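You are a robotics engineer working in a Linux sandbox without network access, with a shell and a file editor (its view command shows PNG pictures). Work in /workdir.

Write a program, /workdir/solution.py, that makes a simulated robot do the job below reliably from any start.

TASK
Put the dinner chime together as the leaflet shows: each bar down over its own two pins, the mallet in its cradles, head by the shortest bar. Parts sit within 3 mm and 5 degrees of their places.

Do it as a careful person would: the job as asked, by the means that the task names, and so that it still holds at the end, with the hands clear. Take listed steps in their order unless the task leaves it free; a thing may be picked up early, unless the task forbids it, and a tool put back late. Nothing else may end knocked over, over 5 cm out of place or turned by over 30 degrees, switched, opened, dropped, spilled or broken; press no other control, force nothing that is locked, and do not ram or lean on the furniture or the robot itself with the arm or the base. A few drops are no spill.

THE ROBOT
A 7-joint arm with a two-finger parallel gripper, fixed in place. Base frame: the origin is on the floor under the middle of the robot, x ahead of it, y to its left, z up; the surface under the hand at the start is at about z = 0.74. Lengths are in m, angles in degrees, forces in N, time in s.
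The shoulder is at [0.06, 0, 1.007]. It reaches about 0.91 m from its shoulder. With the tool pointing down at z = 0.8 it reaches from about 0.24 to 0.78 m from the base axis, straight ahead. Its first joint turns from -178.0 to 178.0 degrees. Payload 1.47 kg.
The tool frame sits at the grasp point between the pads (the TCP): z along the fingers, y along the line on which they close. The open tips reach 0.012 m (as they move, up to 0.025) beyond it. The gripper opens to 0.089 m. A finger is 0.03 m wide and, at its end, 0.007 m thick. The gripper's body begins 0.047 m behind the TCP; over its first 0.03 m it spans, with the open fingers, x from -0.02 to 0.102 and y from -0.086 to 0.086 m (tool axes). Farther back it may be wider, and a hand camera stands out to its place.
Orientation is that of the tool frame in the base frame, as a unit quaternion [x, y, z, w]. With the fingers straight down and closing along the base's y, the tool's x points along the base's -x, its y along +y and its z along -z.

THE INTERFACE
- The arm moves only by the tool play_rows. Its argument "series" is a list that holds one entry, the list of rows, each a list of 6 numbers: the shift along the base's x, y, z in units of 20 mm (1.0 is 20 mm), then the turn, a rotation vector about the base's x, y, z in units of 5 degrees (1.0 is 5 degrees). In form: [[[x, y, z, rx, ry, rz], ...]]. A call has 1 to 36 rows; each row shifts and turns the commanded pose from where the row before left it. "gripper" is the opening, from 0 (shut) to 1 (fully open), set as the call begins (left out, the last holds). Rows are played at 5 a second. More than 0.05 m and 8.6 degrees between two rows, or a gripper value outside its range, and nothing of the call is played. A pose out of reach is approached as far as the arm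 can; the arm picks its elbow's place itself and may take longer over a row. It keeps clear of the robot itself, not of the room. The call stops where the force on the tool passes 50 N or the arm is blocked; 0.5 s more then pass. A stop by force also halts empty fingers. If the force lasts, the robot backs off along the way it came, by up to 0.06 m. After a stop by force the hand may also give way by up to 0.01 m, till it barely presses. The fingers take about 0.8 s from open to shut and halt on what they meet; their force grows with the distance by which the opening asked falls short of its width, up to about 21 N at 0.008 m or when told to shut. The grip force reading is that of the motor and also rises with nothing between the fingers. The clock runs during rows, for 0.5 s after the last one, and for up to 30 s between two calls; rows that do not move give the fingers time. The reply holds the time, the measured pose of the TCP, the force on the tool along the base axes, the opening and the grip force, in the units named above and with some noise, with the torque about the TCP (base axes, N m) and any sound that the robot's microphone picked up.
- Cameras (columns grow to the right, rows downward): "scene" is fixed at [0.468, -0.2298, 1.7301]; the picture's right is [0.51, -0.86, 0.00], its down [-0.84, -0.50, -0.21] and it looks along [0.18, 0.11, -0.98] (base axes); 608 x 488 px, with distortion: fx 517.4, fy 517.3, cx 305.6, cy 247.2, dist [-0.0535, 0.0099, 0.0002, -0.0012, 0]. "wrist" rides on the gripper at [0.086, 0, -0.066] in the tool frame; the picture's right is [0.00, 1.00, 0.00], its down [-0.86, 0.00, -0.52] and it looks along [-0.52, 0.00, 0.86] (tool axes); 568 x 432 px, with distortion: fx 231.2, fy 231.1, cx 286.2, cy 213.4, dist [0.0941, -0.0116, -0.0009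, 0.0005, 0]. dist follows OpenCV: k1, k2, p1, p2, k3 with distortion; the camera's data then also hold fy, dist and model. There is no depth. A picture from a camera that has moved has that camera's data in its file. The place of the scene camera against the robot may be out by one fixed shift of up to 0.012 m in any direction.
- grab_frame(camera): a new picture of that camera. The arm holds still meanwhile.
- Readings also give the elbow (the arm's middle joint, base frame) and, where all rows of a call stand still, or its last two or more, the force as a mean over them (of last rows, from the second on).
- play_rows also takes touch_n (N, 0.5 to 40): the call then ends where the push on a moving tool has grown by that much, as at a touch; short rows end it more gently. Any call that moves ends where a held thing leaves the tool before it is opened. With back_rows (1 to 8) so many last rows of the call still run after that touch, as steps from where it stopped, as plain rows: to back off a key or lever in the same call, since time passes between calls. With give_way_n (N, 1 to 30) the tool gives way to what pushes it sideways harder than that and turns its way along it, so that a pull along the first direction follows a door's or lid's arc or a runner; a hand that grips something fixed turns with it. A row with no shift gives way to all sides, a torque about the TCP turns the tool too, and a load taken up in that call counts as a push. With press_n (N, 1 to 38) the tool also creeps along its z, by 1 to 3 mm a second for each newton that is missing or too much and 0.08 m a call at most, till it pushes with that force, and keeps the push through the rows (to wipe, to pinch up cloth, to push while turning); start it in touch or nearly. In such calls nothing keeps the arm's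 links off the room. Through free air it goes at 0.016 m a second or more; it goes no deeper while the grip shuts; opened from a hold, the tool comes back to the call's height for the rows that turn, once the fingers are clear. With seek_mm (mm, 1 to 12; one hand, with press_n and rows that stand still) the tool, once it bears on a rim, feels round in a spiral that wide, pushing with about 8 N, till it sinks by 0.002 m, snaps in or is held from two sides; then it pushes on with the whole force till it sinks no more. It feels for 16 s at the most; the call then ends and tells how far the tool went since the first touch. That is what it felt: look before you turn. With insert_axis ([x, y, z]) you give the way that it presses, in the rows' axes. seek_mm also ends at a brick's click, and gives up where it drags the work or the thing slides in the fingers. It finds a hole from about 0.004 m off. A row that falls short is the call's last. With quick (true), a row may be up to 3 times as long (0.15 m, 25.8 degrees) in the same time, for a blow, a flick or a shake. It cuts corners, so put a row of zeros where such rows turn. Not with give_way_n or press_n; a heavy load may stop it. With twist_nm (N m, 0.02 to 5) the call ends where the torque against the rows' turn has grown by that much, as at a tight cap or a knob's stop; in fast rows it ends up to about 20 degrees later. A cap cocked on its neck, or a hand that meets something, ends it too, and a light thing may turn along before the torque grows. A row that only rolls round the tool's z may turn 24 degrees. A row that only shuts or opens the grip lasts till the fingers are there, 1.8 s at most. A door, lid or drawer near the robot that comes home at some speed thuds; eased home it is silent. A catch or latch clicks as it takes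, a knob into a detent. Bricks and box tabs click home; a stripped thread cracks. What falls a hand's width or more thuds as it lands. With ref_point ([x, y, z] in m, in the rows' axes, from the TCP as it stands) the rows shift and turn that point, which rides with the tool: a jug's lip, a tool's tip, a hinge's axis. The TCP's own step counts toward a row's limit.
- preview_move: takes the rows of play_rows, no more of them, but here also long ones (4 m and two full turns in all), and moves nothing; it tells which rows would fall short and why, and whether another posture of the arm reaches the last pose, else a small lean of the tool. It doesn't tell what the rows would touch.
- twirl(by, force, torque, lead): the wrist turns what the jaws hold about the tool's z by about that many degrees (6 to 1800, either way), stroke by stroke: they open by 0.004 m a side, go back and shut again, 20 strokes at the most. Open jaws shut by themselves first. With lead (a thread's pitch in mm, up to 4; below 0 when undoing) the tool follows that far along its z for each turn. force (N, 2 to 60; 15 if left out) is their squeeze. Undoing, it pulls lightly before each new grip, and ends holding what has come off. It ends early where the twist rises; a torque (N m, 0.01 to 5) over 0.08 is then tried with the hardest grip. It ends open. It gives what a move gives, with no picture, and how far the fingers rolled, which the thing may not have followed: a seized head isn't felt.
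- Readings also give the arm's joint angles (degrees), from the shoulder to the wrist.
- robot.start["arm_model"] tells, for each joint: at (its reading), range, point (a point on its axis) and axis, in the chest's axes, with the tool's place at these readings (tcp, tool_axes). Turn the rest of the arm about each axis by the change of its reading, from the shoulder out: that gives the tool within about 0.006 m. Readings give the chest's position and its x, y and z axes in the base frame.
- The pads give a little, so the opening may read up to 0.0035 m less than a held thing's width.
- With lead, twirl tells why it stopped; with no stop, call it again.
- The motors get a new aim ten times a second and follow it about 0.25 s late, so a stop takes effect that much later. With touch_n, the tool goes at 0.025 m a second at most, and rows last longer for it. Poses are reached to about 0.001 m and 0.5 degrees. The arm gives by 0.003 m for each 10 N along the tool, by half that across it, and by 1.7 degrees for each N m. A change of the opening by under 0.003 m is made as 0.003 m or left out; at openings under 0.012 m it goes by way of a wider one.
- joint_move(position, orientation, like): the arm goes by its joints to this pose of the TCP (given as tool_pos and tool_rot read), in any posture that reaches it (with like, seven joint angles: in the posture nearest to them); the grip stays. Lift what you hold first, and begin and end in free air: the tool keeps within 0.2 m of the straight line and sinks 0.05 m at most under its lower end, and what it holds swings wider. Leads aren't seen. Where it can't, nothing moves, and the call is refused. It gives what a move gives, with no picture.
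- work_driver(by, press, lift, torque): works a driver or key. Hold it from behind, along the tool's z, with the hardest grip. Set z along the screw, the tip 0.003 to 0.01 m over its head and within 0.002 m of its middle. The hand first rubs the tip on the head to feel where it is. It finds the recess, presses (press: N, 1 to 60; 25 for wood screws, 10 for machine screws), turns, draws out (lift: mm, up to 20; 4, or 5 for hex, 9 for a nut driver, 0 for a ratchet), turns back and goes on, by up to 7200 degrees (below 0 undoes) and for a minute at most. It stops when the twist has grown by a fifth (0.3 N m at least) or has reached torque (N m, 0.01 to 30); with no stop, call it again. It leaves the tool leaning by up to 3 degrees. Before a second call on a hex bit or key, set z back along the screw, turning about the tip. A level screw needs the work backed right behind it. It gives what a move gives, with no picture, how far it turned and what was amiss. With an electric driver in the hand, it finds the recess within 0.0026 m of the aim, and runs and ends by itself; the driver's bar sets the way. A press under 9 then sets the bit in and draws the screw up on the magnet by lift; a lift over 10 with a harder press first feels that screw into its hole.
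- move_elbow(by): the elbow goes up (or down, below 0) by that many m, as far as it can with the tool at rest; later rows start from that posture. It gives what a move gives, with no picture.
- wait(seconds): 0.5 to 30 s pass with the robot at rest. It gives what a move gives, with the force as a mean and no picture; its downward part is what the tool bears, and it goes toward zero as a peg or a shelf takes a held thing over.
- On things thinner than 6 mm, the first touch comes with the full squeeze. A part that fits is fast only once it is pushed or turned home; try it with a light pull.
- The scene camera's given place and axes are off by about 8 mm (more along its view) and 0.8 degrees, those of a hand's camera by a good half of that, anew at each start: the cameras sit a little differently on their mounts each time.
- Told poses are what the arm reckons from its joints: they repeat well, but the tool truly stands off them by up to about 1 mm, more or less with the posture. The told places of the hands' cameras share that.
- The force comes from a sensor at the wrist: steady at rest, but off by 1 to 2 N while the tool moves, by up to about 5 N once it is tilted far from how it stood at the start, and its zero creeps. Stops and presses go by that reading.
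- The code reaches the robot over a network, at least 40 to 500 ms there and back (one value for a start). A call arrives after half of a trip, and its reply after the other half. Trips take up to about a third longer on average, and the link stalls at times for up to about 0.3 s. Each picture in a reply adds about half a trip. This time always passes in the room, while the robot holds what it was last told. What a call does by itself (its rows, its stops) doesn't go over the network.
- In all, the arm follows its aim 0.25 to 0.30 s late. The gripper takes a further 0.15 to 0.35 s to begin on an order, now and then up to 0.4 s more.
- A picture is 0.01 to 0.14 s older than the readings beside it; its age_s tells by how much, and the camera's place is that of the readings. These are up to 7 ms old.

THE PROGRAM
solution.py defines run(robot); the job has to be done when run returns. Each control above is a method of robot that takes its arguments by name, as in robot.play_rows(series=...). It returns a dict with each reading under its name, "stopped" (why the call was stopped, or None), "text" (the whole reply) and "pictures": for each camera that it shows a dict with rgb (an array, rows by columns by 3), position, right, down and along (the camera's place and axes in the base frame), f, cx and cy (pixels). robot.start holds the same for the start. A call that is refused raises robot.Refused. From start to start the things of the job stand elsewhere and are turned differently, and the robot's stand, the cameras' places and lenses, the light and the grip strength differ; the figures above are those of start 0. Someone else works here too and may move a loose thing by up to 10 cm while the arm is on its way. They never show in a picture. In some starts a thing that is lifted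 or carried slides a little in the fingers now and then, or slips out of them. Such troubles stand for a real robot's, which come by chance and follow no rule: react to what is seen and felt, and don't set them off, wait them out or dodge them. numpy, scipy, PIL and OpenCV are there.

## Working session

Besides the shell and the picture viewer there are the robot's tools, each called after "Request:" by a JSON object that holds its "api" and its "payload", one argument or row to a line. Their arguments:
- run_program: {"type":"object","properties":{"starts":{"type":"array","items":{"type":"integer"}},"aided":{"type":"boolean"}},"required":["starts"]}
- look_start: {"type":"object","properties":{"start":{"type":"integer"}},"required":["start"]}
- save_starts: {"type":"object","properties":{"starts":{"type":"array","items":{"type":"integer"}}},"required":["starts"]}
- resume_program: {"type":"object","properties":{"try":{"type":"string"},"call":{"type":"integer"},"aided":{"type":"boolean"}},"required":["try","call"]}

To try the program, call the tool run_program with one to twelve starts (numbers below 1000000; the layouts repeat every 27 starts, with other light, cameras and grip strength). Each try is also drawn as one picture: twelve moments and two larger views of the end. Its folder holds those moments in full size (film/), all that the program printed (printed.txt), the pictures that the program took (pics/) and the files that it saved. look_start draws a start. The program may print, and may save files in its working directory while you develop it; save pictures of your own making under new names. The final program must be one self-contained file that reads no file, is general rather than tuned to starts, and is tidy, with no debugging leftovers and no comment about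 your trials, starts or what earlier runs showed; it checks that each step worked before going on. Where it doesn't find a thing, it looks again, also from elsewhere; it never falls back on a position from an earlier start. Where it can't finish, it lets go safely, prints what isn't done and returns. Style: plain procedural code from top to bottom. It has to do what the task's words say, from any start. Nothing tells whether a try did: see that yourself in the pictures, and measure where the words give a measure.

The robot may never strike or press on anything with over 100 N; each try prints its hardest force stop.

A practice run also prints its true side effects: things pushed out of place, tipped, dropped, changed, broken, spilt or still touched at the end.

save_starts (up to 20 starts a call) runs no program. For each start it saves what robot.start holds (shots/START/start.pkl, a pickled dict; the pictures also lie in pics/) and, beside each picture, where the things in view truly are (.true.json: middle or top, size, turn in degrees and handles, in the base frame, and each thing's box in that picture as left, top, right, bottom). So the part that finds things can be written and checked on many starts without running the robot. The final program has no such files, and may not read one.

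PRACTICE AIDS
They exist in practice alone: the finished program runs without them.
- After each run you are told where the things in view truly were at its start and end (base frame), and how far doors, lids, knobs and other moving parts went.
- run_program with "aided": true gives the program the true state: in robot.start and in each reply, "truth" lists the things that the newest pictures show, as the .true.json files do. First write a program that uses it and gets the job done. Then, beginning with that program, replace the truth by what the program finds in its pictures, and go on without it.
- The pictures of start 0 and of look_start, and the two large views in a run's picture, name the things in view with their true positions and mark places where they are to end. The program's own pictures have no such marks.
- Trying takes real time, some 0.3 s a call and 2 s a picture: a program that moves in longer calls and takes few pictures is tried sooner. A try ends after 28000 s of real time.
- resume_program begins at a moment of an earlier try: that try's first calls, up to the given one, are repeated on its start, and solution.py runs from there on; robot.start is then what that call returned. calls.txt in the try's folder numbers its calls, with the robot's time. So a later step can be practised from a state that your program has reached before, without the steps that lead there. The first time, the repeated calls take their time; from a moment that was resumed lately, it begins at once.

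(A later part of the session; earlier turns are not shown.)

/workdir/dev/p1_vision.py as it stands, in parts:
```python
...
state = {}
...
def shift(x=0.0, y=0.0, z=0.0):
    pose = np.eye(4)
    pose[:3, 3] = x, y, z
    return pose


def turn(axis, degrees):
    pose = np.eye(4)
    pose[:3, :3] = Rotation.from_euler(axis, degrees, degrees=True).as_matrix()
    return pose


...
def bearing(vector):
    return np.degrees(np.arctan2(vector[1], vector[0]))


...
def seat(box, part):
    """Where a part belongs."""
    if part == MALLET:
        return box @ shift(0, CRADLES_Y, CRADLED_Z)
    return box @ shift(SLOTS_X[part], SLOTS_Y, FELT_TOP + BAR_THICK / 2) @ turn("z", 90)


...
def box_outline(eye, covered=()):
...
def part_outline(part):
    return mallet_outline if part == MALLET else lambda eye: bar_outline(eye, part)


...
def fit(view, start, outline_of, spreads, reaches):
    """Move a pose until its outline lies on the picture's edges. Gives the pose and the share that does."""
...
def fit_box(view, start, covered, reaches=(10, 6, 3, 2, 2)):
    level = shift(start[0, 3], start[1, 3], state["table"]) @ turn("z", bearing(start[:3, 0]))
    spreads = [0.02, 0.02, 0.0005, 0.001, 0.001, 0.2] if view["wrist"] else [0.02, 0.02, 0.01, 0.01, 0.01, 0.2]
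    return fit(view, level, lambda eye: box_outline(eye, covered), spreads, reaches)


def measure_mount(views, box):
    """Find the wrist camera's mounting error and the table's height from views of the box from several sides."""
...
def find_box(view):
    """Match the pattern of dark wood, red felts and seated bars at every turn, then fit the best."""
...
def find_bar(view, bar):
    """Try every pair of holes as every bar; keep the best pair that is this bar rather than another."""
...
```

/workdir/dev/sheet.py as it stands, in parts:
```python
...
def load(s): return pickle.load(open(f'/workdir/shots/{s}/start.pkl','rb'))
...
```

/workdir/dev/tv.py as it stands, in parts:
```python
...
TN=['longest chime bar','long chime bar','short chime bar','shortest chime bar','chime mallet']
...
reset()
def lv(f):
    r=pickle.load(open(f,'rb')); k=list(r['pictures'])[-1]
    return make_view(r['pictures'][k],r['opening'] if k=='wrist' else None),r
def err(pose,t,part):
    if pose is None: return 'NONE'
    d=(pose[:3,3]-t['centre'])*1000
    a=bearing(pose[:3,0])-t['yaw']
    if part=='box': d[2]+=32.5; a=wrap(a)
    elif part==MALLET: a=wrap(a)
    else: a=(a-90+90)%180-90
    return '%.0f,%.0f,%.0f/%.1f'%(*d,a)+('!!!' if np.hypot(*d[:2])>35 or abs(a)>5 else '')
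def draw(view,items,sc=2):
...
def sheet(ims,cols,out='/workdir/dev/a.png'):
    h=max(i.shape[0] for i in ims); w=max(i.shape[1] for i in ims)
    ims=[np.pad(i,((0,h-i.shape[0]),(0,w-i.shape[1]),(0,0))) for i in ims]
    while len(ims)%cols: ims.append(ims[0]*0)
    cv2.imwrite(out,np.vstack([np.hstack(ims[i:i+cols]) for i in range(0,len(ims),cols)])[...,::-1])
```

View /workdir/start0/pics/000_scene.png

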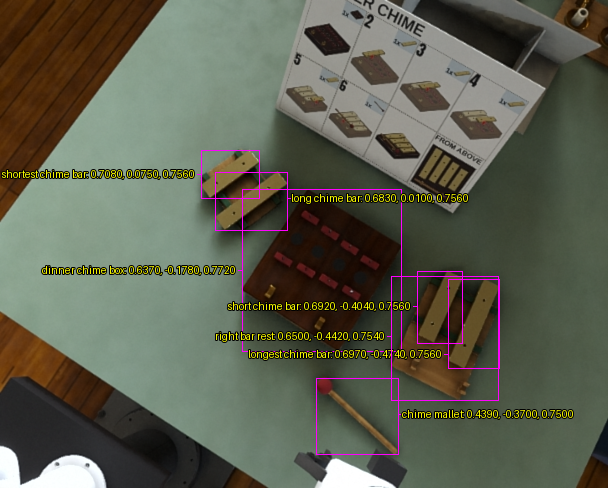

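```bash
cd /workdir; ls runs/003_start0 runs/004_start0 runs/005_start23; cat runs/004_start0/printed.txt | cut -c1-330 | head -90
```

```text
runs/003_start0:
b1.pkl
b2.pkl
b3.pkl
b4.pkl
b5.pkl
b6.pkl
calls.txt
film
film.png
leaf.pkl
leaf2.pkl
leaf3.pkl
m1.pkl
m2.pkl
pics
printed.txt
r0.pkl
r1.pkl
r2.pkl
sc.pkl
solution.py

runs/004_start0:
after.pkl
cal0.pkl
cal1.pkl
cal2.pkl
cal3.pkl
cal4.pkl
cal5.pkl
cal6.pkl
calls.txt
down1.pkl
down11.pkl
down3.pkl
down5.pkl
down7.pkl
down9.pkl
film
film.png
held0.pkl
held1.pkl
held2.pkl
over0.pkl
over1.pkl
pics
pre0.pkl
pre1.pkl
pre2.pkl
printed.txt
rel.pkl
solution.py

runs/005_start23:
calls.txt
cl0.pkl
cl36.pkl
cl42.pkl
cl50.pkl
cl60.pkl
film
film.png
held1.pkl
held2.pkl
held3.pkl
held4.pkl
held5.pkl
held6.pkl
look0.pkl
look1.pkl
m0.pkl
m1.pkl
m2.pkl
m3.pkl
m4.pkl
m5.pkl
m6.pkl
m7.pkl
m8.pkl
m9.pkl
pics
pre1.pkl
pre2.pkl
printed.txt
re0.pkl
re1.pkl
re2.pkl
re3.pkl
rel.pkl
rel2.pkl
solution.py
go  [ 0.6379 -0.1763  0.89  ][-117.1   10.     0. ] t 2.9 err [0.7 0.2 0.6] [ 0.02 -0.17 -0.03] None F [0.66, 0.12, 0.21] T [0.05, 0.09, -0.01] op 0.0887 0.1 J [-25.4, 32.6, 15.5, 85.7, -19.5, 66.5, 113.6]
    [('dinner chime box', [0.637, -0.178, 0.772], -91.0, 0), ('longest chime bar', [0.697, -0.474, 0.756], -86.0, 0), ('long chime bar', [0.683, 0.01, 0.756], -111.0, 0), ('short chime bar', [0.692, -0.404, 0.756], -86.0, 0), ('shortest chime bar', [0.708, 0.075, 0.756], -111.0, 0), ('chime mallet', [0.439, -0.37, 0.75], 79.0, 9
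go  [ 0.6302 -0.148   0.87  ][-77.1  25.    0. ] t 5.6 err [0.6 0.2 0.4] [ 0.29 -0.18  0.08] None F [0.16, 0.4, 0.87] T [0.05, 0.09, -0.03] op 0.0887 0.1 J [-21.5, 24.4, 15.4, 105.5, -40.5, 48.9, 96.0]
    [('dinner chime box', [0.637, -0.178, 0.772], -91.0, 0), ('longest chime bar', [0.697, -0.474, 0.756], -86.0, 0), ('long chime bar', [0.683, 0.01, 0.756], -111.0, 0), ('short chime bar', [0.692, -0.404, 0.756], -86.0, 0), ('shortest chime bar', [0.708, 0.075, 0.756], -111.0, 0), ('chime mallet', [0.439, -0.37, 0.75], 79.0, 9
go  [ 0.6127 -0.1705  0.92  ][-17.1  25.    0. ] t 8.7 err [ 0.3 -0.4  0.8] [-0.22 -0.09  0.01] None F [-0.11, 0.6, 0.63] T [-0.08, 0.07, -0.01] op 0.0887 0.1 J [-48.5, 11.3, 31.5, 122.8, -14.0, 22.8, 10.1]
    [('dinner chime box', [0.637, -0.178, 0.772], -91.0, 0), ('longest chime bar', [0.697, -0.474, 0.756], -86.0, 0), ('long chime bar', [0.683, 0.01, 0.756], -111.0, 0), ('short chime bar', [0.692, -0.404, 0.756], -86.0, 0), ('shortest chime bar', [0.708, 0.075, 0.756], -111.0, 0), ('chime mallet', [0.439, -0.37, 0.75], 79.0, 9
go  [ 0.6056 -0.1683  0.85  ][-17.1  25.    0. ] t 10.7 err [-0.2 -0.   0.8] [ 0.17  0.11 -0.02] None F [0.09, 0.6, 0.4] T [-0.06, 0.04, -0.02] op 0.0887 0.1 J [-45.6, 18.8, 26.7, 126.1, -27.5, 13.5, 20.6]
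    [('dinner chime box', [0.637, -0.178, 0.772], -91.0, 0), ('longest chime bar', [0.697, -0.474, 0.756], -86.0, 0), ('long chime bar', [0.683, 0.01, 0.756], -111.0, 0), ('short chime bar', [0.692, -0.404, 0.756], -86.0, 0), ('shortest chime bar', [0.708, 0.075, 0.756], -111.0, 0), ('chime mallet', [0.439, -0.37, 0.75], 79.0, 9
go  [ 0.6418 -0.1795  0.87  ][-17.1   0.    0. ] t 12.9 err [ 0.2 -0.1  0.3] [ 0.08 -0.24  0.01] None F [0.02, -0.23, 0.07] T [0.0, 0.02, 0.02] op 0.0887 0.1 J [-40.1, 35.4, 29.6, 88.8, -19.0, 60.7, 11.3]
    [('dinner chime box', [0.637, -0.178, 0.772], -91.0, 0), ('longest chime bar', [0.697, -0.474, 0.756], -86.0, 0), ('long chime bar', [0.683, 0.01, 0.756], -111.0, 0), ('short chime bar', [0.692, -0.404, 0.756], -86.0, 0), ('shortest chime bar', [0.708, 0.075, 0.756], -111.0, 0), ('chime mallet', [0.439, -0.37, 0.75], 79.0, 9
go  [ 0.6144 -0.1989  0.87  ][42.9 25.   0. ] t 16.2 err [ 0.7 -0.4  0.6] [ 0.03 -0.05 -0.08] None F [-0.18, 0.27, -0.36] T [-0.06, -0.04, 0.02] op 0.0887 0.0 J [-75.4, 37.8, 56.5, 107.5, -11.1, 40.8, -62.8]
    [('dinner chime box', [0.637, -0.178, 0.772], -91.0, 0), ('longest chime bar', [0.697, -0.474, 0.756], -86.0, 0), ('long chime bar', [0.683, 0.01, 0.756], -111.0, 0), ('short chime bar', [0.692, -0.404, 0.756], -86.0, 0), ('shortest chime bar', [0.708, 0.075, 0.756], -111.0, 0), ('chime mallet', [0.439, -0.37, 0.75], 79.0, 9
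go  [ 0.6368 -0.1799  0.89  ][82.9 10.   0. ] t 18.9 err [ 1.  -0.5  1. ] [ 0.15 -0.11 -0.03] None F [-0.03, -0.08, -0.36] T [0.05, 0.01, 0.03] op 0.0887 0.0 J [-58.7, 44.1, 53.4, 85.1, -25.9, 68.4, -86.8]
    [('dinner chime box', [0.637, -0.178, 0.772], -91.0, 0), ('longest chime bar', [0.697, -0.474, 0.756], -86.0, 0), ('long chime bar', [0.683, 0.01, 0.756], -111.0, 0), ('short chime bar', [0.692, -0.404, 0.756], -86.0, 0), ('shortest chime bar', [0.708, 0.075, 0.756], -111.0, 0), ('chime mallet', [0.439, -0.37, 0.75], 79.0, 9
go  [0.6795 0.0113 0.898 ][-21.  25.   0.] t 23.2 err [1.  0.2 1.5] [ 0.   -0.13  0.12] None F [-0.02, 0.48, 0.52] T [-0.01, 0.03, 0.01] op 0.0548 0.1 J [-17.8, 21.3, 22.1, 110.3, -35.2, 30.7, 49.8]
    [('dinner chime box', [0.637, -0.178, 0.772], -91.0, 0), ('longest chime bar', [0.697, -0.474, 0.756], -86.0, 0), ('long chime bar', [0.683, 0.01, 0.756], -111.0, 0), ('short chime bar', [0.692, -0.404, 0.756], -86.0, 0), ('shortest chime bar', [0.708, 0.075, 0.756], -111.0, 0), ('chime mallet', [0.439, -0.37, 0.75], 79.0, 9
go  [0.6795 0.0113 0.818 ][-21.  25.   0.] t 25.2 err [1.  0.6 0.3] [ 0.   -0.13  0.12] None F [0.17, 0.68, 0.35] T [-0.08, 0.08, -0.02] op 0.0548 0.0 J [-14.1, 29.9, 16.5, 111.0, -46.9, 22.6, 60.5]
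    [('dinner chime box', [0.637, -0.178, 0.772], -91.0, 0), ('longest chime bar', [0.697, -0.474, 0.756], -86.0, 0), ('long chime bar', [0.683, 0.01, 0.756], -111.0, 0), ('short chime bar', [0.692, -0.404, 0.756], -86.0, 0), ('shortest chime bar', [0.708, 0.075, 0.756], -111.0, 0), ('chime mallet', [0.439, -0.37, 0.75], 79.0, 9
go  [0.6795 0.0113 0.778 ][-21.  25.   0.] t 28.2 err [ 1.4 -0.1  0.6] [ 0.   -0.13  0.12] None F [0.01, 0.55, 0.51] T [-0.03, 0.06, 0.0] op 0.0548 0.1 J [-10.8, 34.7, 11.9, 109.8, -51.7, 18.6, 65.6]
    [('dinner chime box', [0.637, -0.178, 0.772], -91.0, 0), ('longest chime bar', [0.697, -0.474, 0.756], -86.0, 0), ('long chime bar', [0.683, 0.01, 0.756], -111.0, 0), ('short chime bar', [0.692, -0.404, 0.756], -86.0, 0), ('shortest chime bar', [0.708, 0.075, 0.756], -111.0, 0), ('chime mallet', [0.439, -0.37, 0.75], 79.0, 9
grip 0.000 t 31.3 err [ 1.4 -0.1  0.7] [ 0.   -0.13  0.12] None F [0.02, 0.61, 0.53] T [-0.07, 0.01, -0.01] op 0.0319 20.8 J [-10.8, 34.7, 11.8, 109.9, -51.7, 18.6, 65.7]
    [('dinner chime box', [0.637, -0.178, 0.772], -91.0, 0), ('longest chime bar', [0.697, -0.474, 0.756], -86.0, 0), ('long chime bar', [0.683, 0.01, 0.756], -111.0, 0), ('short chime bar', [0.692, -0.404, 0.756], -86.0, 0), ('shortest chime bar', [0.708, 0.075, 0.756], -111.0, 0), ('chime mallet', [0.439, -0.37, 0.75], 79.0, 9
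go  [0.6795 0.0113 0.788 ][-21.  25.   0.] t 33.9 err [0.7 0.5 0.7] [ 0.   -0.13  0.12] None F [-0.1, 0.59, -0.61] T [-0.06, 0.07, -0.02] op 0.0319 20.6 J [-11.4, 33.3, 12.8, 110.4, -50.4, 19.5, 64.4]
    [('dinner chime box', [0.637, -0.178, 0.772], -91.0, 0), ('longest chime bar', [0.697, -0.474, 0.756], -86.0, 0), ('long chime bar', [0.682, 0.011, 0.766], -111.0, 0), ('short chime bar', [0.692, -0.404, 0.756], -86.0, 0), ('shortest chime bar', [0.708, 0.075, 0.756], -111.0, 0), ('chime mallet', [0.439, -0.37, 0.75], 79.0, 
go  [0.6795 0.0113 0.878 ][-21.  25.   0.] t 36.7 err [0.6 0.7 0.9] [ 0.   -0.13  0.12] None F [-0.1, 0.59, -0.54] T [-0.03, 0.06, 0.0] op 0.0319 20.9 J [-16.9, 23.2, 20.8, 111.0, -37.9, 28.5, 52.4]
    [('dinner chime box', [0.637, -0.178, 0.772], -91.0, 0), ('longest chime bar', [0.697, -0.474, 0.756], -86.0, 0), ('long chime bar', [0.682, 0.011, 0.856], -111.0, 0), ('short chime bar', [0.692, -0.404, 0.756], -86.0, 0), ('shortest chime bar', [0.708, 0.075, 0.756], -111.0, 0), ('chime mallet', [0.439, -0.37, 0.75], 79.0, 
go  [ 0.6536 -0.1553  0.881 ][-1. 25.  0.] t 39.6 err [0.8 0.2 1.2] [-0.    0.04 -0.06] None F [-0.11, 0.3, -0.83] T [-0.02, 0.04, 0.01] op 0.0319 20.9 J [-53.0, 25.0, 38.6, 115.0, -19.8, 22.0, -2.3]
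    [('dinner chime box', [0.637, -0.178, 0.772], -91.0, 0), ('longest chime bar', [0.697, -0.474, 0.756], -86.0, 0), ('long chime bar', [0.656, -0.155, 0.856], -91.0, 0), ('short chime bar', [0.692, -0.404, 0.756], -86.0, 0), ('shortest chime bar', [0.708, 0.075, 0.756], -111.0, 0), ('chime mallet', [0.439, -0.37, 0.75], 79.0, 
go  [ 0.6536 -0.1553  0.839 ][-1. 25.  0.] t 41.9 err [0.9 0.7 0.6] [-0.    0.04 -0.06] None F [0.12, 0.44, -1.05] T [-0.04, 0.02, 0.0] op 0.0319 21.2 J [-48.5, 29.3, 32.9, 115.8, -24.1, 16.6, 0.6]
    [('dinner chime box', [0.637, -0.178, 0.772], -91.0, 0), ('longest chime bar', [0.697, -0.474, 0.756], -86.0, 0), ('long chime bar', [0.657, -0.155, 0.813], -91.0, 0), ('short chime bar', [0.692, -0.404, 0.756], -86.0, 0), ('shortest chime bar', [0.708, 0.075, 0.756], -111.0, 0), ('chime mallet', [0.439, -0.37, 0.75], 79.0, 
go  [ 0.6541 -0.1553  0.839 ][-1. 25.  0.] t 43.6 err [0.4 0.7 0.7] [-0.    0.04 -0.06] None F [0.03, 0.48, -0.97] T [-0.09, 0.02, -0.02] op 0.0319 20.7 J [-48.5, 29.3, 33.0, 115.8, -24.1, 16.6, 0.6]
go  [ 0.6546 -0.1553  0.839 ][-1. 25.  0.] t 45.0 err [ 1.5 -0.1  0.5] [-0.    0.04 -0.06] None F [-0.11, 0.53, -0.88] T [-0.05, 0.04, 0.0] op 0.0319 20.7 J [-48.3, 29.6, 32.8, 115.4, -24.1, 16.7, 0.6]
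go  [ 0.6541 -0.1553  0.839 ][-1. 25.  0.] t 46.3 err [0.7 0.5 1.4] [-0.    0.04 -0.06] None F [-0.11, 0.52, -0.83] T [-0.01, 0.05, 0.02] op 0.0319 20.6 J [-48.5, 29.3, 33.0, 115.7, -24.0, 16.7, 0.5]
go  [ 0.6536 -0.1553  0.839 ][-1. 25.  0.] t 47.6 err [1.3 0.5 1. ] [-0.    0.04 -0.06] None F [-0.08, 0.46, -0.84] T [-0.06, 0.0, 0.01] op 0.0319 21.1 J [-48.5, 29.3, 32.9, 115.7, -24.1, 16.6, 0.6]
go  [ 0.6536 -0.1548  0.839 ][-1. 25.  0.] t 49.0 err [ 1.3 -0.   1. ] [-0.    0.04 -0.06] None F [-0.05, 0.51, -0.85] T [-0.05, 0.07, 0.01] op 0.0319 20.6 J [-48.5, 29.3, 32.9, 115.7, -24.1, 16.6, 0.6]
go  [ 0.6536 -0.1543  0.839 ][-1. 25.  0.] t 50.3 err [0.6 0.1 0.6] [-0.    0.04 -0.06] None F [0.01, 0.6, -0.81] T [-0.06, 0.05, 0.0] op 0.0319 21.1 J [-48.4, 29.2, 32.9, 115.9, -24.1, 16.5, 0.7]
go  [ 0.6536 -0.1548  0.839 ][-1. 25.  0.] t 51.6 err [0.6 0.6 0.5] [-0.    0.04 -0.06] None F [0.02, 0.59, -0.79] T [-0.05, 0.08, 0.01] op 0.0319 20.7 J [-48.4, 29.2, 32.9, 115.9, -24.1, 16.5, 0.7]
go  [ 0.6536 -0.1553  0.839 ][-1. 25.  0.] t 53.0 err [1.2 0.3 1.1] [-0.    0.04 -0.06] None F [-0.14, 0.59, -0.84] T [-0.08, 0.01, 0.0] op 0.0319 20.8 J [-48.5, 29.3, 33.0, 115.7, -24.0, 16.7, 0.5]
go  [ 0.6536 -0.1553  0.839 ][-0.7 25.   0. ] t 54.3 err [1.3 0.2 0.9] [-0.01  0.04  0.23] None F [-0.15, 0.62, -0.81] T [-0.06, 0.02, 0.0] op 0.0319 20.3 J [-48.8, 29.5, 33.3, 115.6, -23.9, 16.7, -0.2]
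go  [ 0.6536 -0.1553  0.839 ][-0.4 25.   0. ] t 55.7 err [1.3 0.2 0.8] [ 0.01  0.04 -0.18] None F [-0.16, 0.54, -0.82] T [-0.05, 0.04, 0.01] op 0.0319 20.8 J [-48.8, 29.5, 33.3, 115.6, -23.9, 16.7, -0.1]
go  [ 0.6536 -0.1553  0.839 ][-0.7 25.   0. ] t 57.0 err [1.3 0.2 0.8] [0.01 0.04 0.12] None F [-0.15, 0.59, -0.83] T [-0.08, 0.03, -0.01] op 0.0319 21.4 J [-48.8, 29.5, 33.3, 115.6, -23.9, 16.7, -0.1]
go  [ 0.6536 -0.1553  0.839 ][-1. 25.  0.] t 58.4 err [1.3 0.3 0.5] [-0.    0.04 -0.06] None F [-0.17, 0.51, -0.9] T [-0.07, -0.04, 0.01] op 0.0319 20.8 J [-48.4, 29.4, 32.9, 115.6, -24.1, 16.6, 0.6]
go  [ 0.6536 -0.1553  0.837 ][-1. 25.  0.] t 60.4 err [1.5 0.3 1.3] [-0.    0.04 -0.06] None F [-0.21, 0.56, -0.82] T [-0.06, -0.01, 0.02] op 0.0319 21.1 J [-48.2, 29.5, 32.7, 115.6, -24.2, 16.5, 0.7]
go  [ 0.6536 -0.1553  0.835 ][-1. 25.  0.] t 62.3 err [1.6 0.4 0.4] [-0.    0.04 -0.06] None F [-0.19, 0.45, -0.8] T [-0.03, -0.04, 0.01] op 0.0319 20.9 J [-47.9, 29.8, 32.3, 115.6, -24.4, 16.1, 0.8]
    [('dinner chime box', [0.637, -0.178, 0.772], -91.0, 0), ('longest chime bar', [0.697, -0.474, 0.756], -86.0, 0), ('long chime bar', [0.657, -0.155, 0.809], -91.0, 0), ('short chime bar', [0.692, -0.404, 0.756], -86.0, 0), ('shortest chime bar', [0.708, 0.075, 0.756], -111.0, 0), ('chime mallet', [0.439, -0.37, 0.75], 79.0, 
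go  [ 0.6536 -0.1553  0.833 ][-1. 25.  0.] t 64.7 err [1.1 0.5 0.9] [-0.    0.04 -0.06] None F [-0.22, 0.58, -0.87] T [-0.07, 0.01, 0.0] op 0.0319 20.4 J [-47.8, 30.0, 32.1, 115.7, -24.6, 15.9, 0.9]
go  [ 0.6536 -0.1553  0.831 ][-1. 25.  0.] t 66.6 err [1.5 0.2 0.6] [-0.    0.04 -0.06] None F [-0.16, 0.48, -0.84] T [-0.02, 0.02, 0.02] op 0.0319 21.2 J [-47.5, 30.2, 31.8, 115.6, -24.8, 15.6, 1.0]
    [('dinner chime box', [0.637, -0.178, 0.772], -91.0, 0), ('longest chime bar', [0.697, -0.474, 0.756], -86.0, 0), ('long chime bar', [0.657, -0.155, 0.805], -91.0, 0), ('short chime bar', [0.692, -0.404, 0.756], -86.0, 0), ('shortest chime bar', [0.708, 0.075, 0.756], -111.0, 0), ('chime mallet', [0.439, -0.37, 0.75], 79.0, 
go  [ 0.6536 -0.1553  0.829 ][-1. 25.  0.] t 68.9 err [ 1.3 -0.1  0.5] [-0.    0.04 -0.06] None F [-0.18, 0.4, -0.81] T [-0.04, 0.05, 0.0] op 0.0319 20.6 J [-47.3, 30.4, 31.5, 115.6, -24.9, 15.4, 1.1]
go  [ 0.6536 -0.1553  0.827 ][-1. 25.  0.] t 70.9 err [ 1.1  0.7 -0.1] [-0.    0.04 -0.06] None F [0.03, 0.41, -0.91] T [-0.03, 0.02, 0.02] op 0.0319 20.4 J [-46.9, 30.6, 31.1, 115.8, -25.2, 15.0, 1.4]
    [('dinner chime box', [0.637, -0.178, 0.772], -91.0, 0), ('longest chime bar', [0.697, -0.474, 0.756], -86.0, 0), ('long chime bar', [0.657, -0.154, 0.8], -91.0, 0), ('short chime bar', [0.692, -0.404, 0.756], -86.0, 0), ('shortest chime bar', [0.708, 0.075, 0.756], -111.0, 0), ('chime mallet', [0.439, -0.37, 0.75], 79.0, 9)
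go  [ 0.6536 -0.1553  0.825 ][-1. 25.  0.] t 73.2 err [1.4 1.  0.6] [-0.    0.04 -0.06] None F [-0.21, 0.48, -0.71] T [-0.08, 0.02, 0.0] op 0.0319 20.9 J [-46.8, 30.8, 30.9, 115.8, -25.3, 14.8, 1.5]
go  [ 0.6536 -0.1553  0.823 ][-1. 25.  0.] t 75.1 err [1.1 0.3 0.1] [-0.    0.04 -0.06] None F [0.21, 0.55, -0.76] T [-0.04, 0.04, 0.02] op 0.0319 21.3 J [-46.6, 31.1, 30.6, 115.7, -25.5, 14.5, 1.6]
    [('dinner chime box', [0.637, -0.178, 0.772], -91.0, 0), ('longest chime bar', [0.697, -0.474, 0.756], -86.0, 0), ('long chime bar', [0.657, -0.155, 0.796], -91.0, 0), ('short chime bar', [0.692, -0.404, 0.756], -86.0, 0), ('shortest chime bar', [0.708, 0.075, 0.756], -111.0, 0), ('chime mallet', [0.439, -0.37, 0.75], 79.0, 
go  [ 0.6536 -0.1553  0.821 ][-1. 25.  0.] t 77.4 err [1.4 0.5 0.4] [-0.    0.04 -0.06] None F [-0.13, 0.45, -0.59] T [-0.04, 0.05, 0.01] op 0.0319 20.5 J [-46.4, 31.3, 30.3, 115.7, -25.6, 14.3, 1.7]
go  [ 0.6536 -0.1553  0.819 ][-1. 25.  0.] t 79.3 err [1.7 0.4 2.2] [-0.   -0.07 -0.06] None F [0.32, 1.04, 3.32] T [-0.03, 0.09, 0.04] op 0.0319 20.6 J [-46.3, 31.3, 30.2, 115.7, -25.7, 14.1, 1.7]
    [('dinner chime box', [0.637, -0.178, 0.772], -91.0, 0), ('longest chime bar', [0.697, -0.474, 0.756], -86.0, 0), ('long chime bar', [0.657, -0.155, 0.795], -91.0, 0), ('short chime bar', [0.692, -0.404, 0.756], -86.0, 0), ('shortest chime bar', [0.708, 0.075, 0.756], -111.0, 0), ('chime mallet', [0.439, -0.37, 0.75], 79.0, 
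go  [ 0.6536 -0.1553  0.817 ][-1. 25.  0.] t 81.6 err [1.7 0.3 4.2] [-0.   -0.07 -0.06] None F [-1.35, 1.34, 6.48] T [-0.04, 0.14, -0.04] op 0.0319 21.4 J [-46.3, 31.3, 30.2, 115.7, -25.7, 14.0, 1.7]
go  [ 0.6536 -0.1553  0.815 ][-1. 25.  0.] t 83.6 err [1.9 0.2 6.1] [-0.11 -0.18 -0.08] None F [-2.88, 1.63, 9.52] T [-0.05, 0.15, -0.05] op 0.0319 21.0 J [-46.2, 31.4, 30.1, 115.7, -25.8, 13.9, 1.7]
    [('dinner chime box', [0.637, -0.178, 0.772], -91.0, 0), ('longest chime bar', [0.697, -0.474, 0.756], -86.0, 0), ('long chime bar', [0.658, -0.155, 0.794], -91.0, 0), ('short chime bar', [0.692, -0.404, 0.756], -86.0, 0), ('shortest chime bar', [0.708, 0.075, 0.756], -111.0, 0), ('chime mallet', [0.439, -0.37, 0.75], 79.0, 
grip 0.041 t 87.2 err [-0.4  0.1  0.1] [ 0. -0. -0.] None F [-0.07, 0.4, 0.54] T [-0.05, 0.06, 0.0] op 0.0415 0.0 J [-46.3, 31.3, 30.1, 115.8, -25.7, 13.9, 1.7]
    [('dinner chime box', [0.637, -0.178, 0.772], -91.0, 0), ('longest chime bar', [0.697, -0.474, 0.756], -86.0, 0), ('long chime bar', [0.657, -0.155, 0.794], -91.0, 0), ('short chime bar', [0.692, -0.404, 0.756], -86.0, 0), ('shortest chime bar', [0.708, 0.075, 0.756], -111.0, 0), ('chime mallet', [0.439, -0.37, 0.75], 79.0, 
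go  [ 0.6555 -0.1551  0.8711][-1.1 25.2 -0.1] t 89.2 err [-1.   0.5 -6.1] [ 0. -0. -0.] None F [-0.26, 0.54, 0.61] T [-0.05, 0.02, 0.01] op 0.0412 0.0 J [-50.6, 26.5, 35.7, 115.7, -20.9, 19.3, -1.6]
    [('dinner chime box', [0.637, -0.178, 0.772], -91.0, 0), ('longest chime bar', [0.697, -0.474, 0.756], -86.0, 0), ('long chime bar', [0.657, -0.155, 0.794], -91.0, 0), ('short chime bar', [0.692, -0.404, 0.756], -86.0, 0), ('shortest chime bar', [0.708, 0.075, 0.756], -111.0, 0), ('chime mallet', [0.439, -0.37, 0.75], 79.0, 
```

```bash
cd /workdir; python3 - <<'E'
import pickle
r=pickle.load(open('runs/004_start0/over0.pkl','rb'))
for k,v in r.items():
    if k=='pictures':
        for c,p in v.items(): print(c,{a:(b if a!='rgb' else b.shape) for a,b in p.items()})
    else: print(k,':',v)
r=pickle.load(open('shots/0/start.pkl','rb'))
print(r.keys())
E
```

```text
stopped : None
text : taken
taken : 
truth : [{'name': 'dinner chime box', 'centre': [0.637, -0.178, 0.772], 'size': [0.21, 0.23, 0.065], 'yaw': -91.0, 'tilt': 0, 'foot_top_z': [0.74, 0.805]}, {'name': 'longest chime bar', 'centre': [0.697, -0.474, 0.756], 'size': [0.032, 0.17, 0.009], 'yaw': -86.0, 'tilt': 0, 'foot_top_z': [0.752, 0.761]}, {'name': 'long chime bar', 'centre': [0.656, -0.155, 0.856], 'size': [0.032, 0.152, 0.009], 'yaw': -91.0, 'tilt': 0, 'foot_top_z': [0.851, 0.86]}, {'name': 'short chime bar', 'centre': [0.692, -0.404, 0.756], 'size': [0.032, 0.135, 0.009], 'yaw': -86.0, 'tilt': 0, 'foot_top_z': [0.752, 0.761]}, {'name': 'shortest chime bar', 'centre': [0.708, 0.075, 0.756], 'size': [0.032, 0.12, 0.009], 'yaw': -111.0, 'tilt': 0, 'foot_top_z': [0.752, 0.761]}, {'name': 'chime mallet', 'centre': [0.439, -0.37, 0.75], 'size': [0.19, 0.029, 0.029], 'yaw': 79.0, 'tilt': 9, 'foot_top_z': [0.728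, 0.771]}, {'name': 'left bar rest', 'centre': [0.695, 0.042, 0.746], 'size': [0.14, 0.1, 0.012], 'yaw': -111.0, 'tilt': 0, 'foot_top_z': [0.74, 0.752]}, {'name': 'leaflet', 'centre': [0.972, -0.133, 0.873], 'size': [0.42, 0.193, 0.265], 'yaw': -91.0, 'tilt': 0, 'foot_top_z': [0.74, 1.005]}, {'name': 'right bar rest', 'centre': [0.65, -0.442, 0.754], 'size': [0.14, 0.19, 0.028], 'yaw': -86.0, 'tilt': 0, 'foot_top_z': [0.74, 0.768]}]
wrist {'position': array([ 0.7046, -0.1562,  0.9789]), 'right': array([-0.0181, -0.9998,  0.0013]), 'down': array([-0.994 ,  0.0181,  0.1082]), 'along': array([-1.082e-01,  7.000e-04, -9.942e-01]), 'f': 231.2, 'cx': 286.2, 'cy': 213.4, 'fy': 231.1, 'dist': array([ 0.0941, -0.0116, -0.0009,  0.0005,  0.    ]), 'model': 'radial', 'age_s': 0.017, 'rgb': (432, 568, 3)}
dict_keys(['stopped', 'text', 'time_s', 'tool_pos', 'tool_rot', 'ft_force', 'torque', 'opening', 'grip_force', 'joint angles', 'elbow', 'chest position', 'chest axes', 'pictures', 'arm_model'])
```

```bash
cd /workdir; cat > dev/t5.py <<'E'
exec(open('/workdir/dev/tv.py').read())
R='/workdir/runs/004_start0/'
ims=[]
views=[]
for n in ['cal%d'%i for i in range(7)]:
    v,r=lv(R+n+'.pkl'); T={t['name']:t for t in r['truth']}
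    t0=time.time(); b=find_box(v); print(n,err(b,T['dinner chime box'],'box'),time.time()-t0)
    views.append(v); ims.append(draw(v,[(b,box_outline)],1))
box=shift(0.64,-0.175,0.74)@turn('z',-90)
for idx in ([0,1,2,3,4,5,6],[1,2,5],[1,3,5],[0,3,6],[1,2,3,5],[1,5],[0,2,6]):
    t0=time.time()
    res=measure_mount([views[i] for i in idx],box)
    if res is None: print(idx,None); continue
    m,b=res
    print(idx,np.round(m[:3,3]*1000,2),np.round(Rotation.from_matrix(m[:3,:3]).as_rotvec(degrees=True),2),np.round(b[:3,3],4),round(bearing(b[:3,0]),2),time.time()-t0)
sheet(ims,3)
E
python3 dev/t5.py
```

```text
Traceback (most recent call last):
  File "/workdir/dev/t5.py", line 6, in <module>
    v,r=lv(R+n+'.pkl'); T={t['name']:t for t in r['truth']}
        ~~^^^^^^^^^^^^
  File "<string>", line 10, in lv
KeyError: 'opening'
```

View /workdir/dev/a.png

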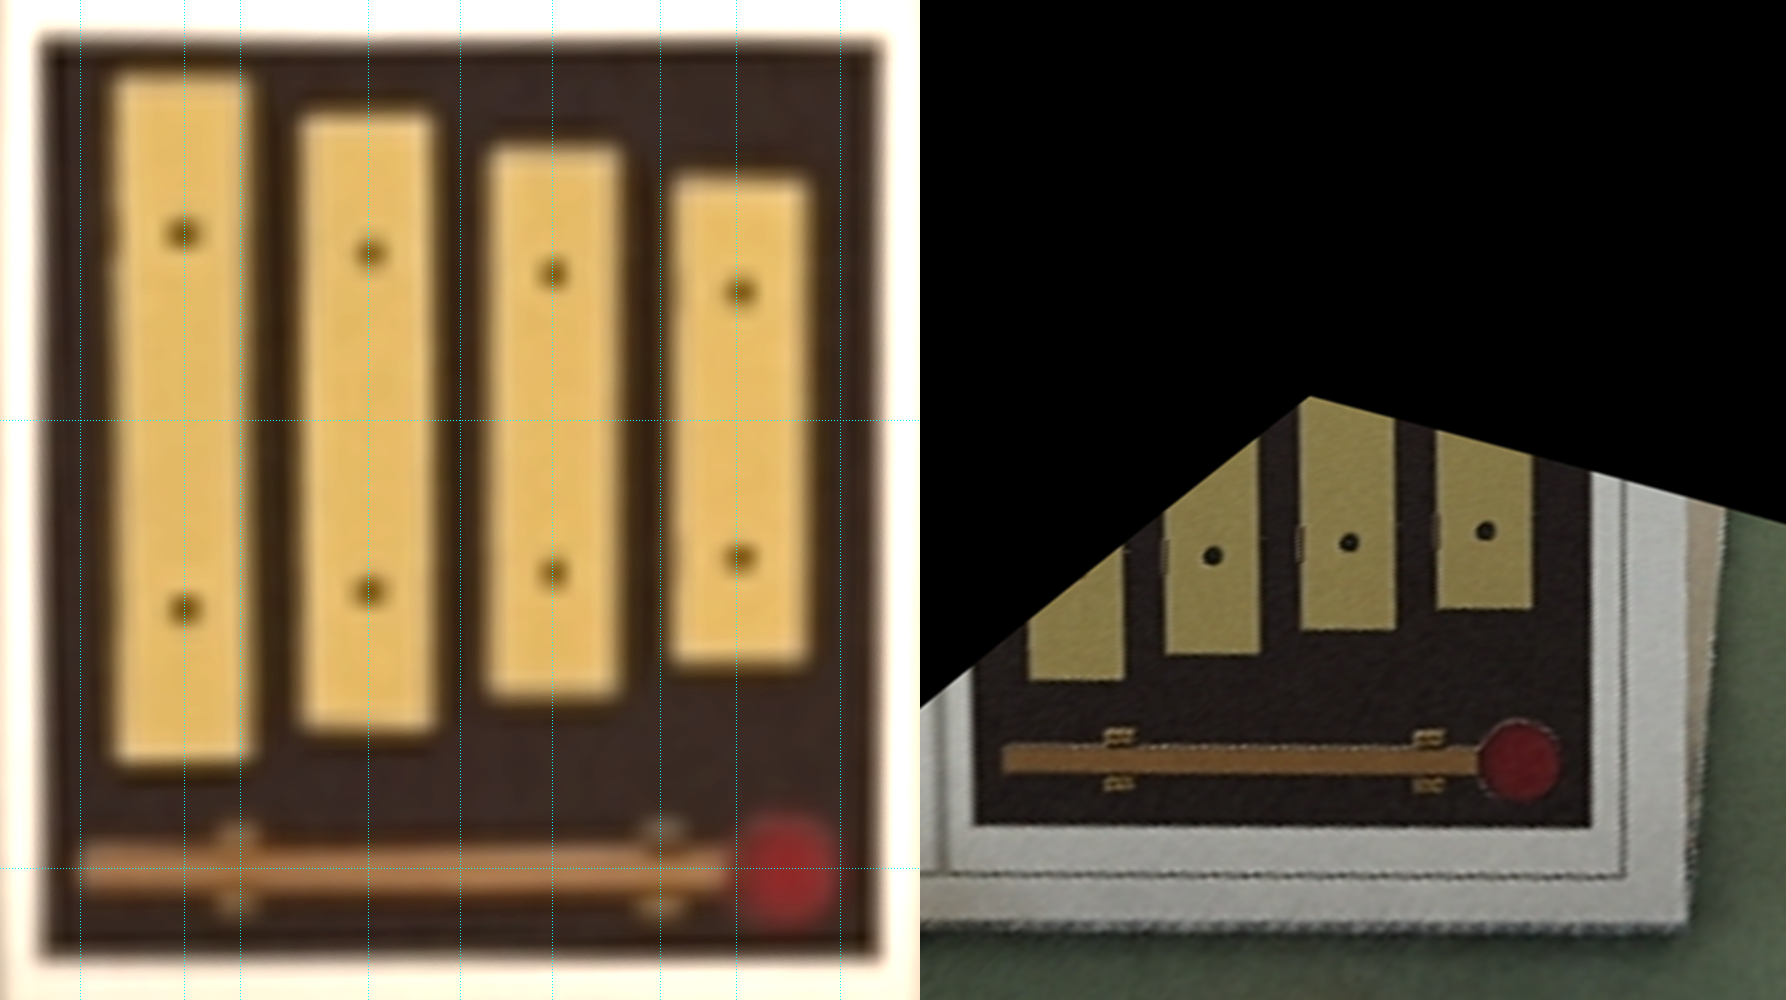

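```bash
cd /workdir; python3 - <<'E'
s=open('dev/tv.py').read()
s=s.replace("def lv(f):","def lv(f,op=0.0887):").replace("r['opening'] if k=='wrist'","r.get('opening',op) if k=='wrist'")
open('dev/tv.py','w').write(s)
E
python3 dev/t5.py
```

```text
cal0 1,-1,-4/-0.4 0.5631465911865234
cal1 2,-1,-4/-0.4 0.5401463508605957
cal2 2,1,-4/-0.4 0.684748649597168
cal3 2,1,-4/-0.4 0.5066347122192383
cal4 0,1,-4/-0.4 0.4772970676422119
cal5 0,2,-4/-0.4 0.5856297016143799
cal6 -1,0,-3/-0.4 0.5776958465576172
[0, 1, 2, 3, 4, 5, 6] [ 1.77  1.37 -3.22] [-0.05 -0.11 -0.17] [ 0.6373 -0.178   0.7393] -91.26 0.8465993404388428
[1, 2, 5] [ 1.81  1.49 -3.25] [-0.05 -0.12 -0.  ] [ 0.6373 -0.178   0.7392] -91.41 0.23658037185668945
[1, 3, 5] [ 1.82  1.47 -3.23] [-0.04 -0.12 -0.02] [ 0.6373 -0.178   0.7392] -91.4 0.238541841506958
[0, 3, 6] [ 1.9   1.2  -2.94] [-0.06 -0.16 -0.09] [ 0.6373 -0.178   0.7391] -91.34 0.23336410522460938
[1, 2, 3, 5] [ 1.84  1.48 -3.26] [-0.04 -0.13 -0.01] [ 0.6373 -0.178   0.7392] -91.41 0.35129547119140625
[1, 5] [ 1.78  1.49 -3.23] [-0.04 -0.1  -0.01] [ 0.6373 -0.178   0.7392] -91.4 0.13922452926635742
[0, 2, 6] [ 2.03  1.29 -3.24] [-0.08 -0.19 -0.  ] [ 0.6373 -0.178   0.7394] -91.43 0.2347559928894043
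```

View /workdir/dev/a.png

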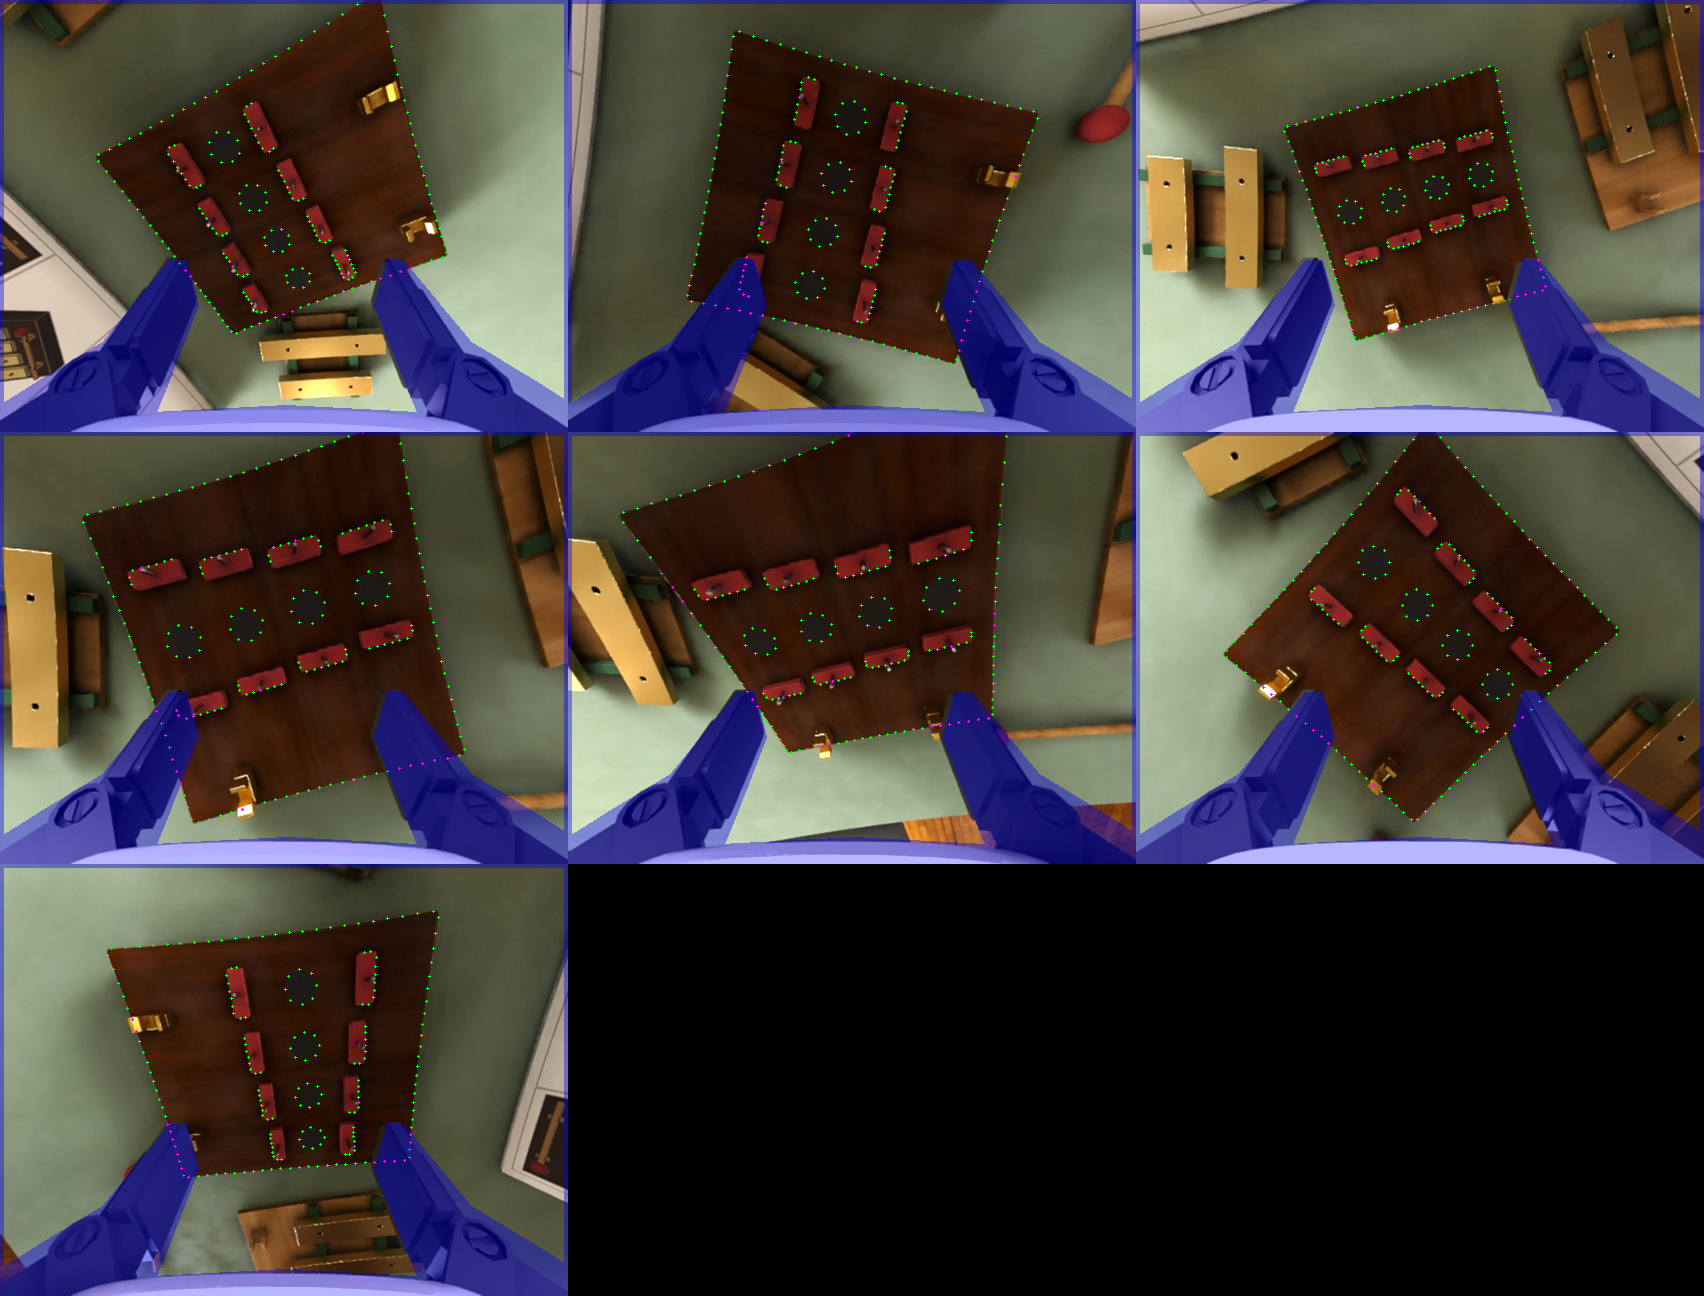

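```bash
cd /workdir; cat > dev/t6.py <<'E'
exec(open('/workdir/dev/tv.py').read())
R='/workdir/runs/004_start0/'
views=[lv(R+'cal%d.pkl'%i)[0] for i in (1,2,5)]
m,box=measure_mount(views,shift(0.64,-0.175,0.74)@turn('z',-90))
state.update(mount_error=m,box=box,table=box[2,3])
ims=[]
def d6(p,q):
    d=np.linalg.inv(q)@p
    if d[0,0]<0: d=d@turn('z',180)
    return np.round(d[:3,3]*1000,2),np.round(Rotation.from_matrix(d[:3,:3]).as_rotvec(degrees=True),2)
for n,op in [('pre0',.0548),('pre1',.0548),('pre2',.0548),('held0',.0319),('held1',.0319),('held2',.0319),('over0',.0319),('over1',.0319),('down3',.0319),('down9',.0319),('down11',.0319),('rel',.0415),('after',.0412)]:
    v,r=lv(R+n+'.pkl',op); T={t['name']:t for t in r['truth']}
    t0=time.time(); p=find_bar(v,1); print(n,err(p,T[TN[1]],1),round(time.time()-t0,2))
    items=[(p,part_outline(1))]
    if p is not None:
        p2,sh=fit(v,p,part_outline(1),[.01,.01,.01,.1,.1,.1],(3,2,2)); print('   share',sh,np.round(p2[:3,3],4),np.round(p2[2,:2]*57.3,2))
    if n[:2] in('ov','do','re','af'):
        b,s=fit_box(v,box,{1}); print('   box',d6(b,box),s); items.append((b,lambda e:box_outline(e,{1})))
        if p is not None: print('   vs seat',d6(p2,seat(b,1)))
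    if n not in ('held1',): ims.append(draw(v,items,1))
sheet(ims,3)
E
python3 dev/t6.py
```

```text
pre0 -0,-0,2/-0.1 0.18
   share 0.7903225806451613 [0.6826 0.0095 0.7583] [1.71 0.1 ]
pre1 -1,-1,1/-0.3 0.12
   share 0.9516129032258065 [0.6824 0.0094 0.7565] [-0.45  0.65]
pre2 -1,-0,1/-0.2 0.09
   share 0.9215686274509803 [0.6823 0.0096 0.7567] [-0.2  -0.67]
held0 -0,0,1/-0.2 0.1
   share 0.9761904761904762 [0.6827 0.0103 0.7566] [ 0.02 -0.97]
held1 -0,-0,0/-0.2 0.08
   share 0.9761904761904762 [0.6819 0.0107 0.7665] [ 0.2  -1.33]
held2 NONE 0.14
over0 NONE 0.11
   box (array([-0.08, -0.19, -0.02]), array([ 0.04,  0.01, -0.08])) 0.9666666666666667
over1 -1,0,0/-0.2 0.1
   share 0.9777777777777777 [ 0.6564 -0.1546  0.8134] [0.18 1.88]
   box (array([-0.24, -0.35,  0.11]), array([ 0.06,  0.01, -0.  ])) 0.9658119658119658
   vs seat (array([-1.09,  0.58, 19.62]), array([ 1.87, -0.12,  0.17]))
down3 -0,-0,0/-0.2 0.1
   share 0.9777777777777777 [ 0.6569 -0.1552  0.8053] [-0.29 -1.79]
   box (array([-0.24, -0.29,  0.02]), array([ 0.04,  0.  , -0.03])) 0.991304347826087
   vs seat (array([-0.62,  0.  , 11.63]), array([ 1.78, -0.25,  0.2 ]))
down9 0,-0,0/-0.2 0.1
   share 0.9555555555555556 [ 0.6573 -0.1551  0.7951] [0.36 1.42]
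   box (array([-0.03, -0.26,  0.03]), array([0.05, 0.01, 0.01])) 0.9824561403508771
   vs seat (array([-0.31,  0.31,  1.36]), array([ 1.41, -0.31,  0.2 ]))
down11 -0,-0,1/-0.2 0.1
   share 0.9777777777777777 [ 0.6576 -0.1552  0.7948] [0.24 1.76]
   box (array([-0.2 , -0.21, -0.  ]), array([0.04, 0.  , 0.01])) 0.9912280701754386
   vs seat (array([-0.05,  0.08,  1.15]), array([ 1.75, -0.19,  0.21]))
rel -0,-0,1/-0.2 0.1
   share 0.9215686274509803 [ 0.6569 -0.1553  0.7955] [-0.17  0.58]
   box (array([-0.2 , -0.26,  0.03]), array([0.05, 0.02, 0.  ])) 0.9908256880733946
   vs seat (array([-0.65, -0.  ,  1.83]), array([0.57, 0.22, 0.25]))
after -0,-0,2/-0.3 0.12
   share 0.9032258064516129 [ 0.6569 -0.1554  0.7959] [-1.03  0.11]
   box (array([-0.08, -0.16,  0.11]), array([ 0.04,  0.01, -0.01])) 0.9824561403508771
   vs seat (array([-0.73, -0.03,  2.1 ]), array([-0.12, -0.99,  0.13]))
```

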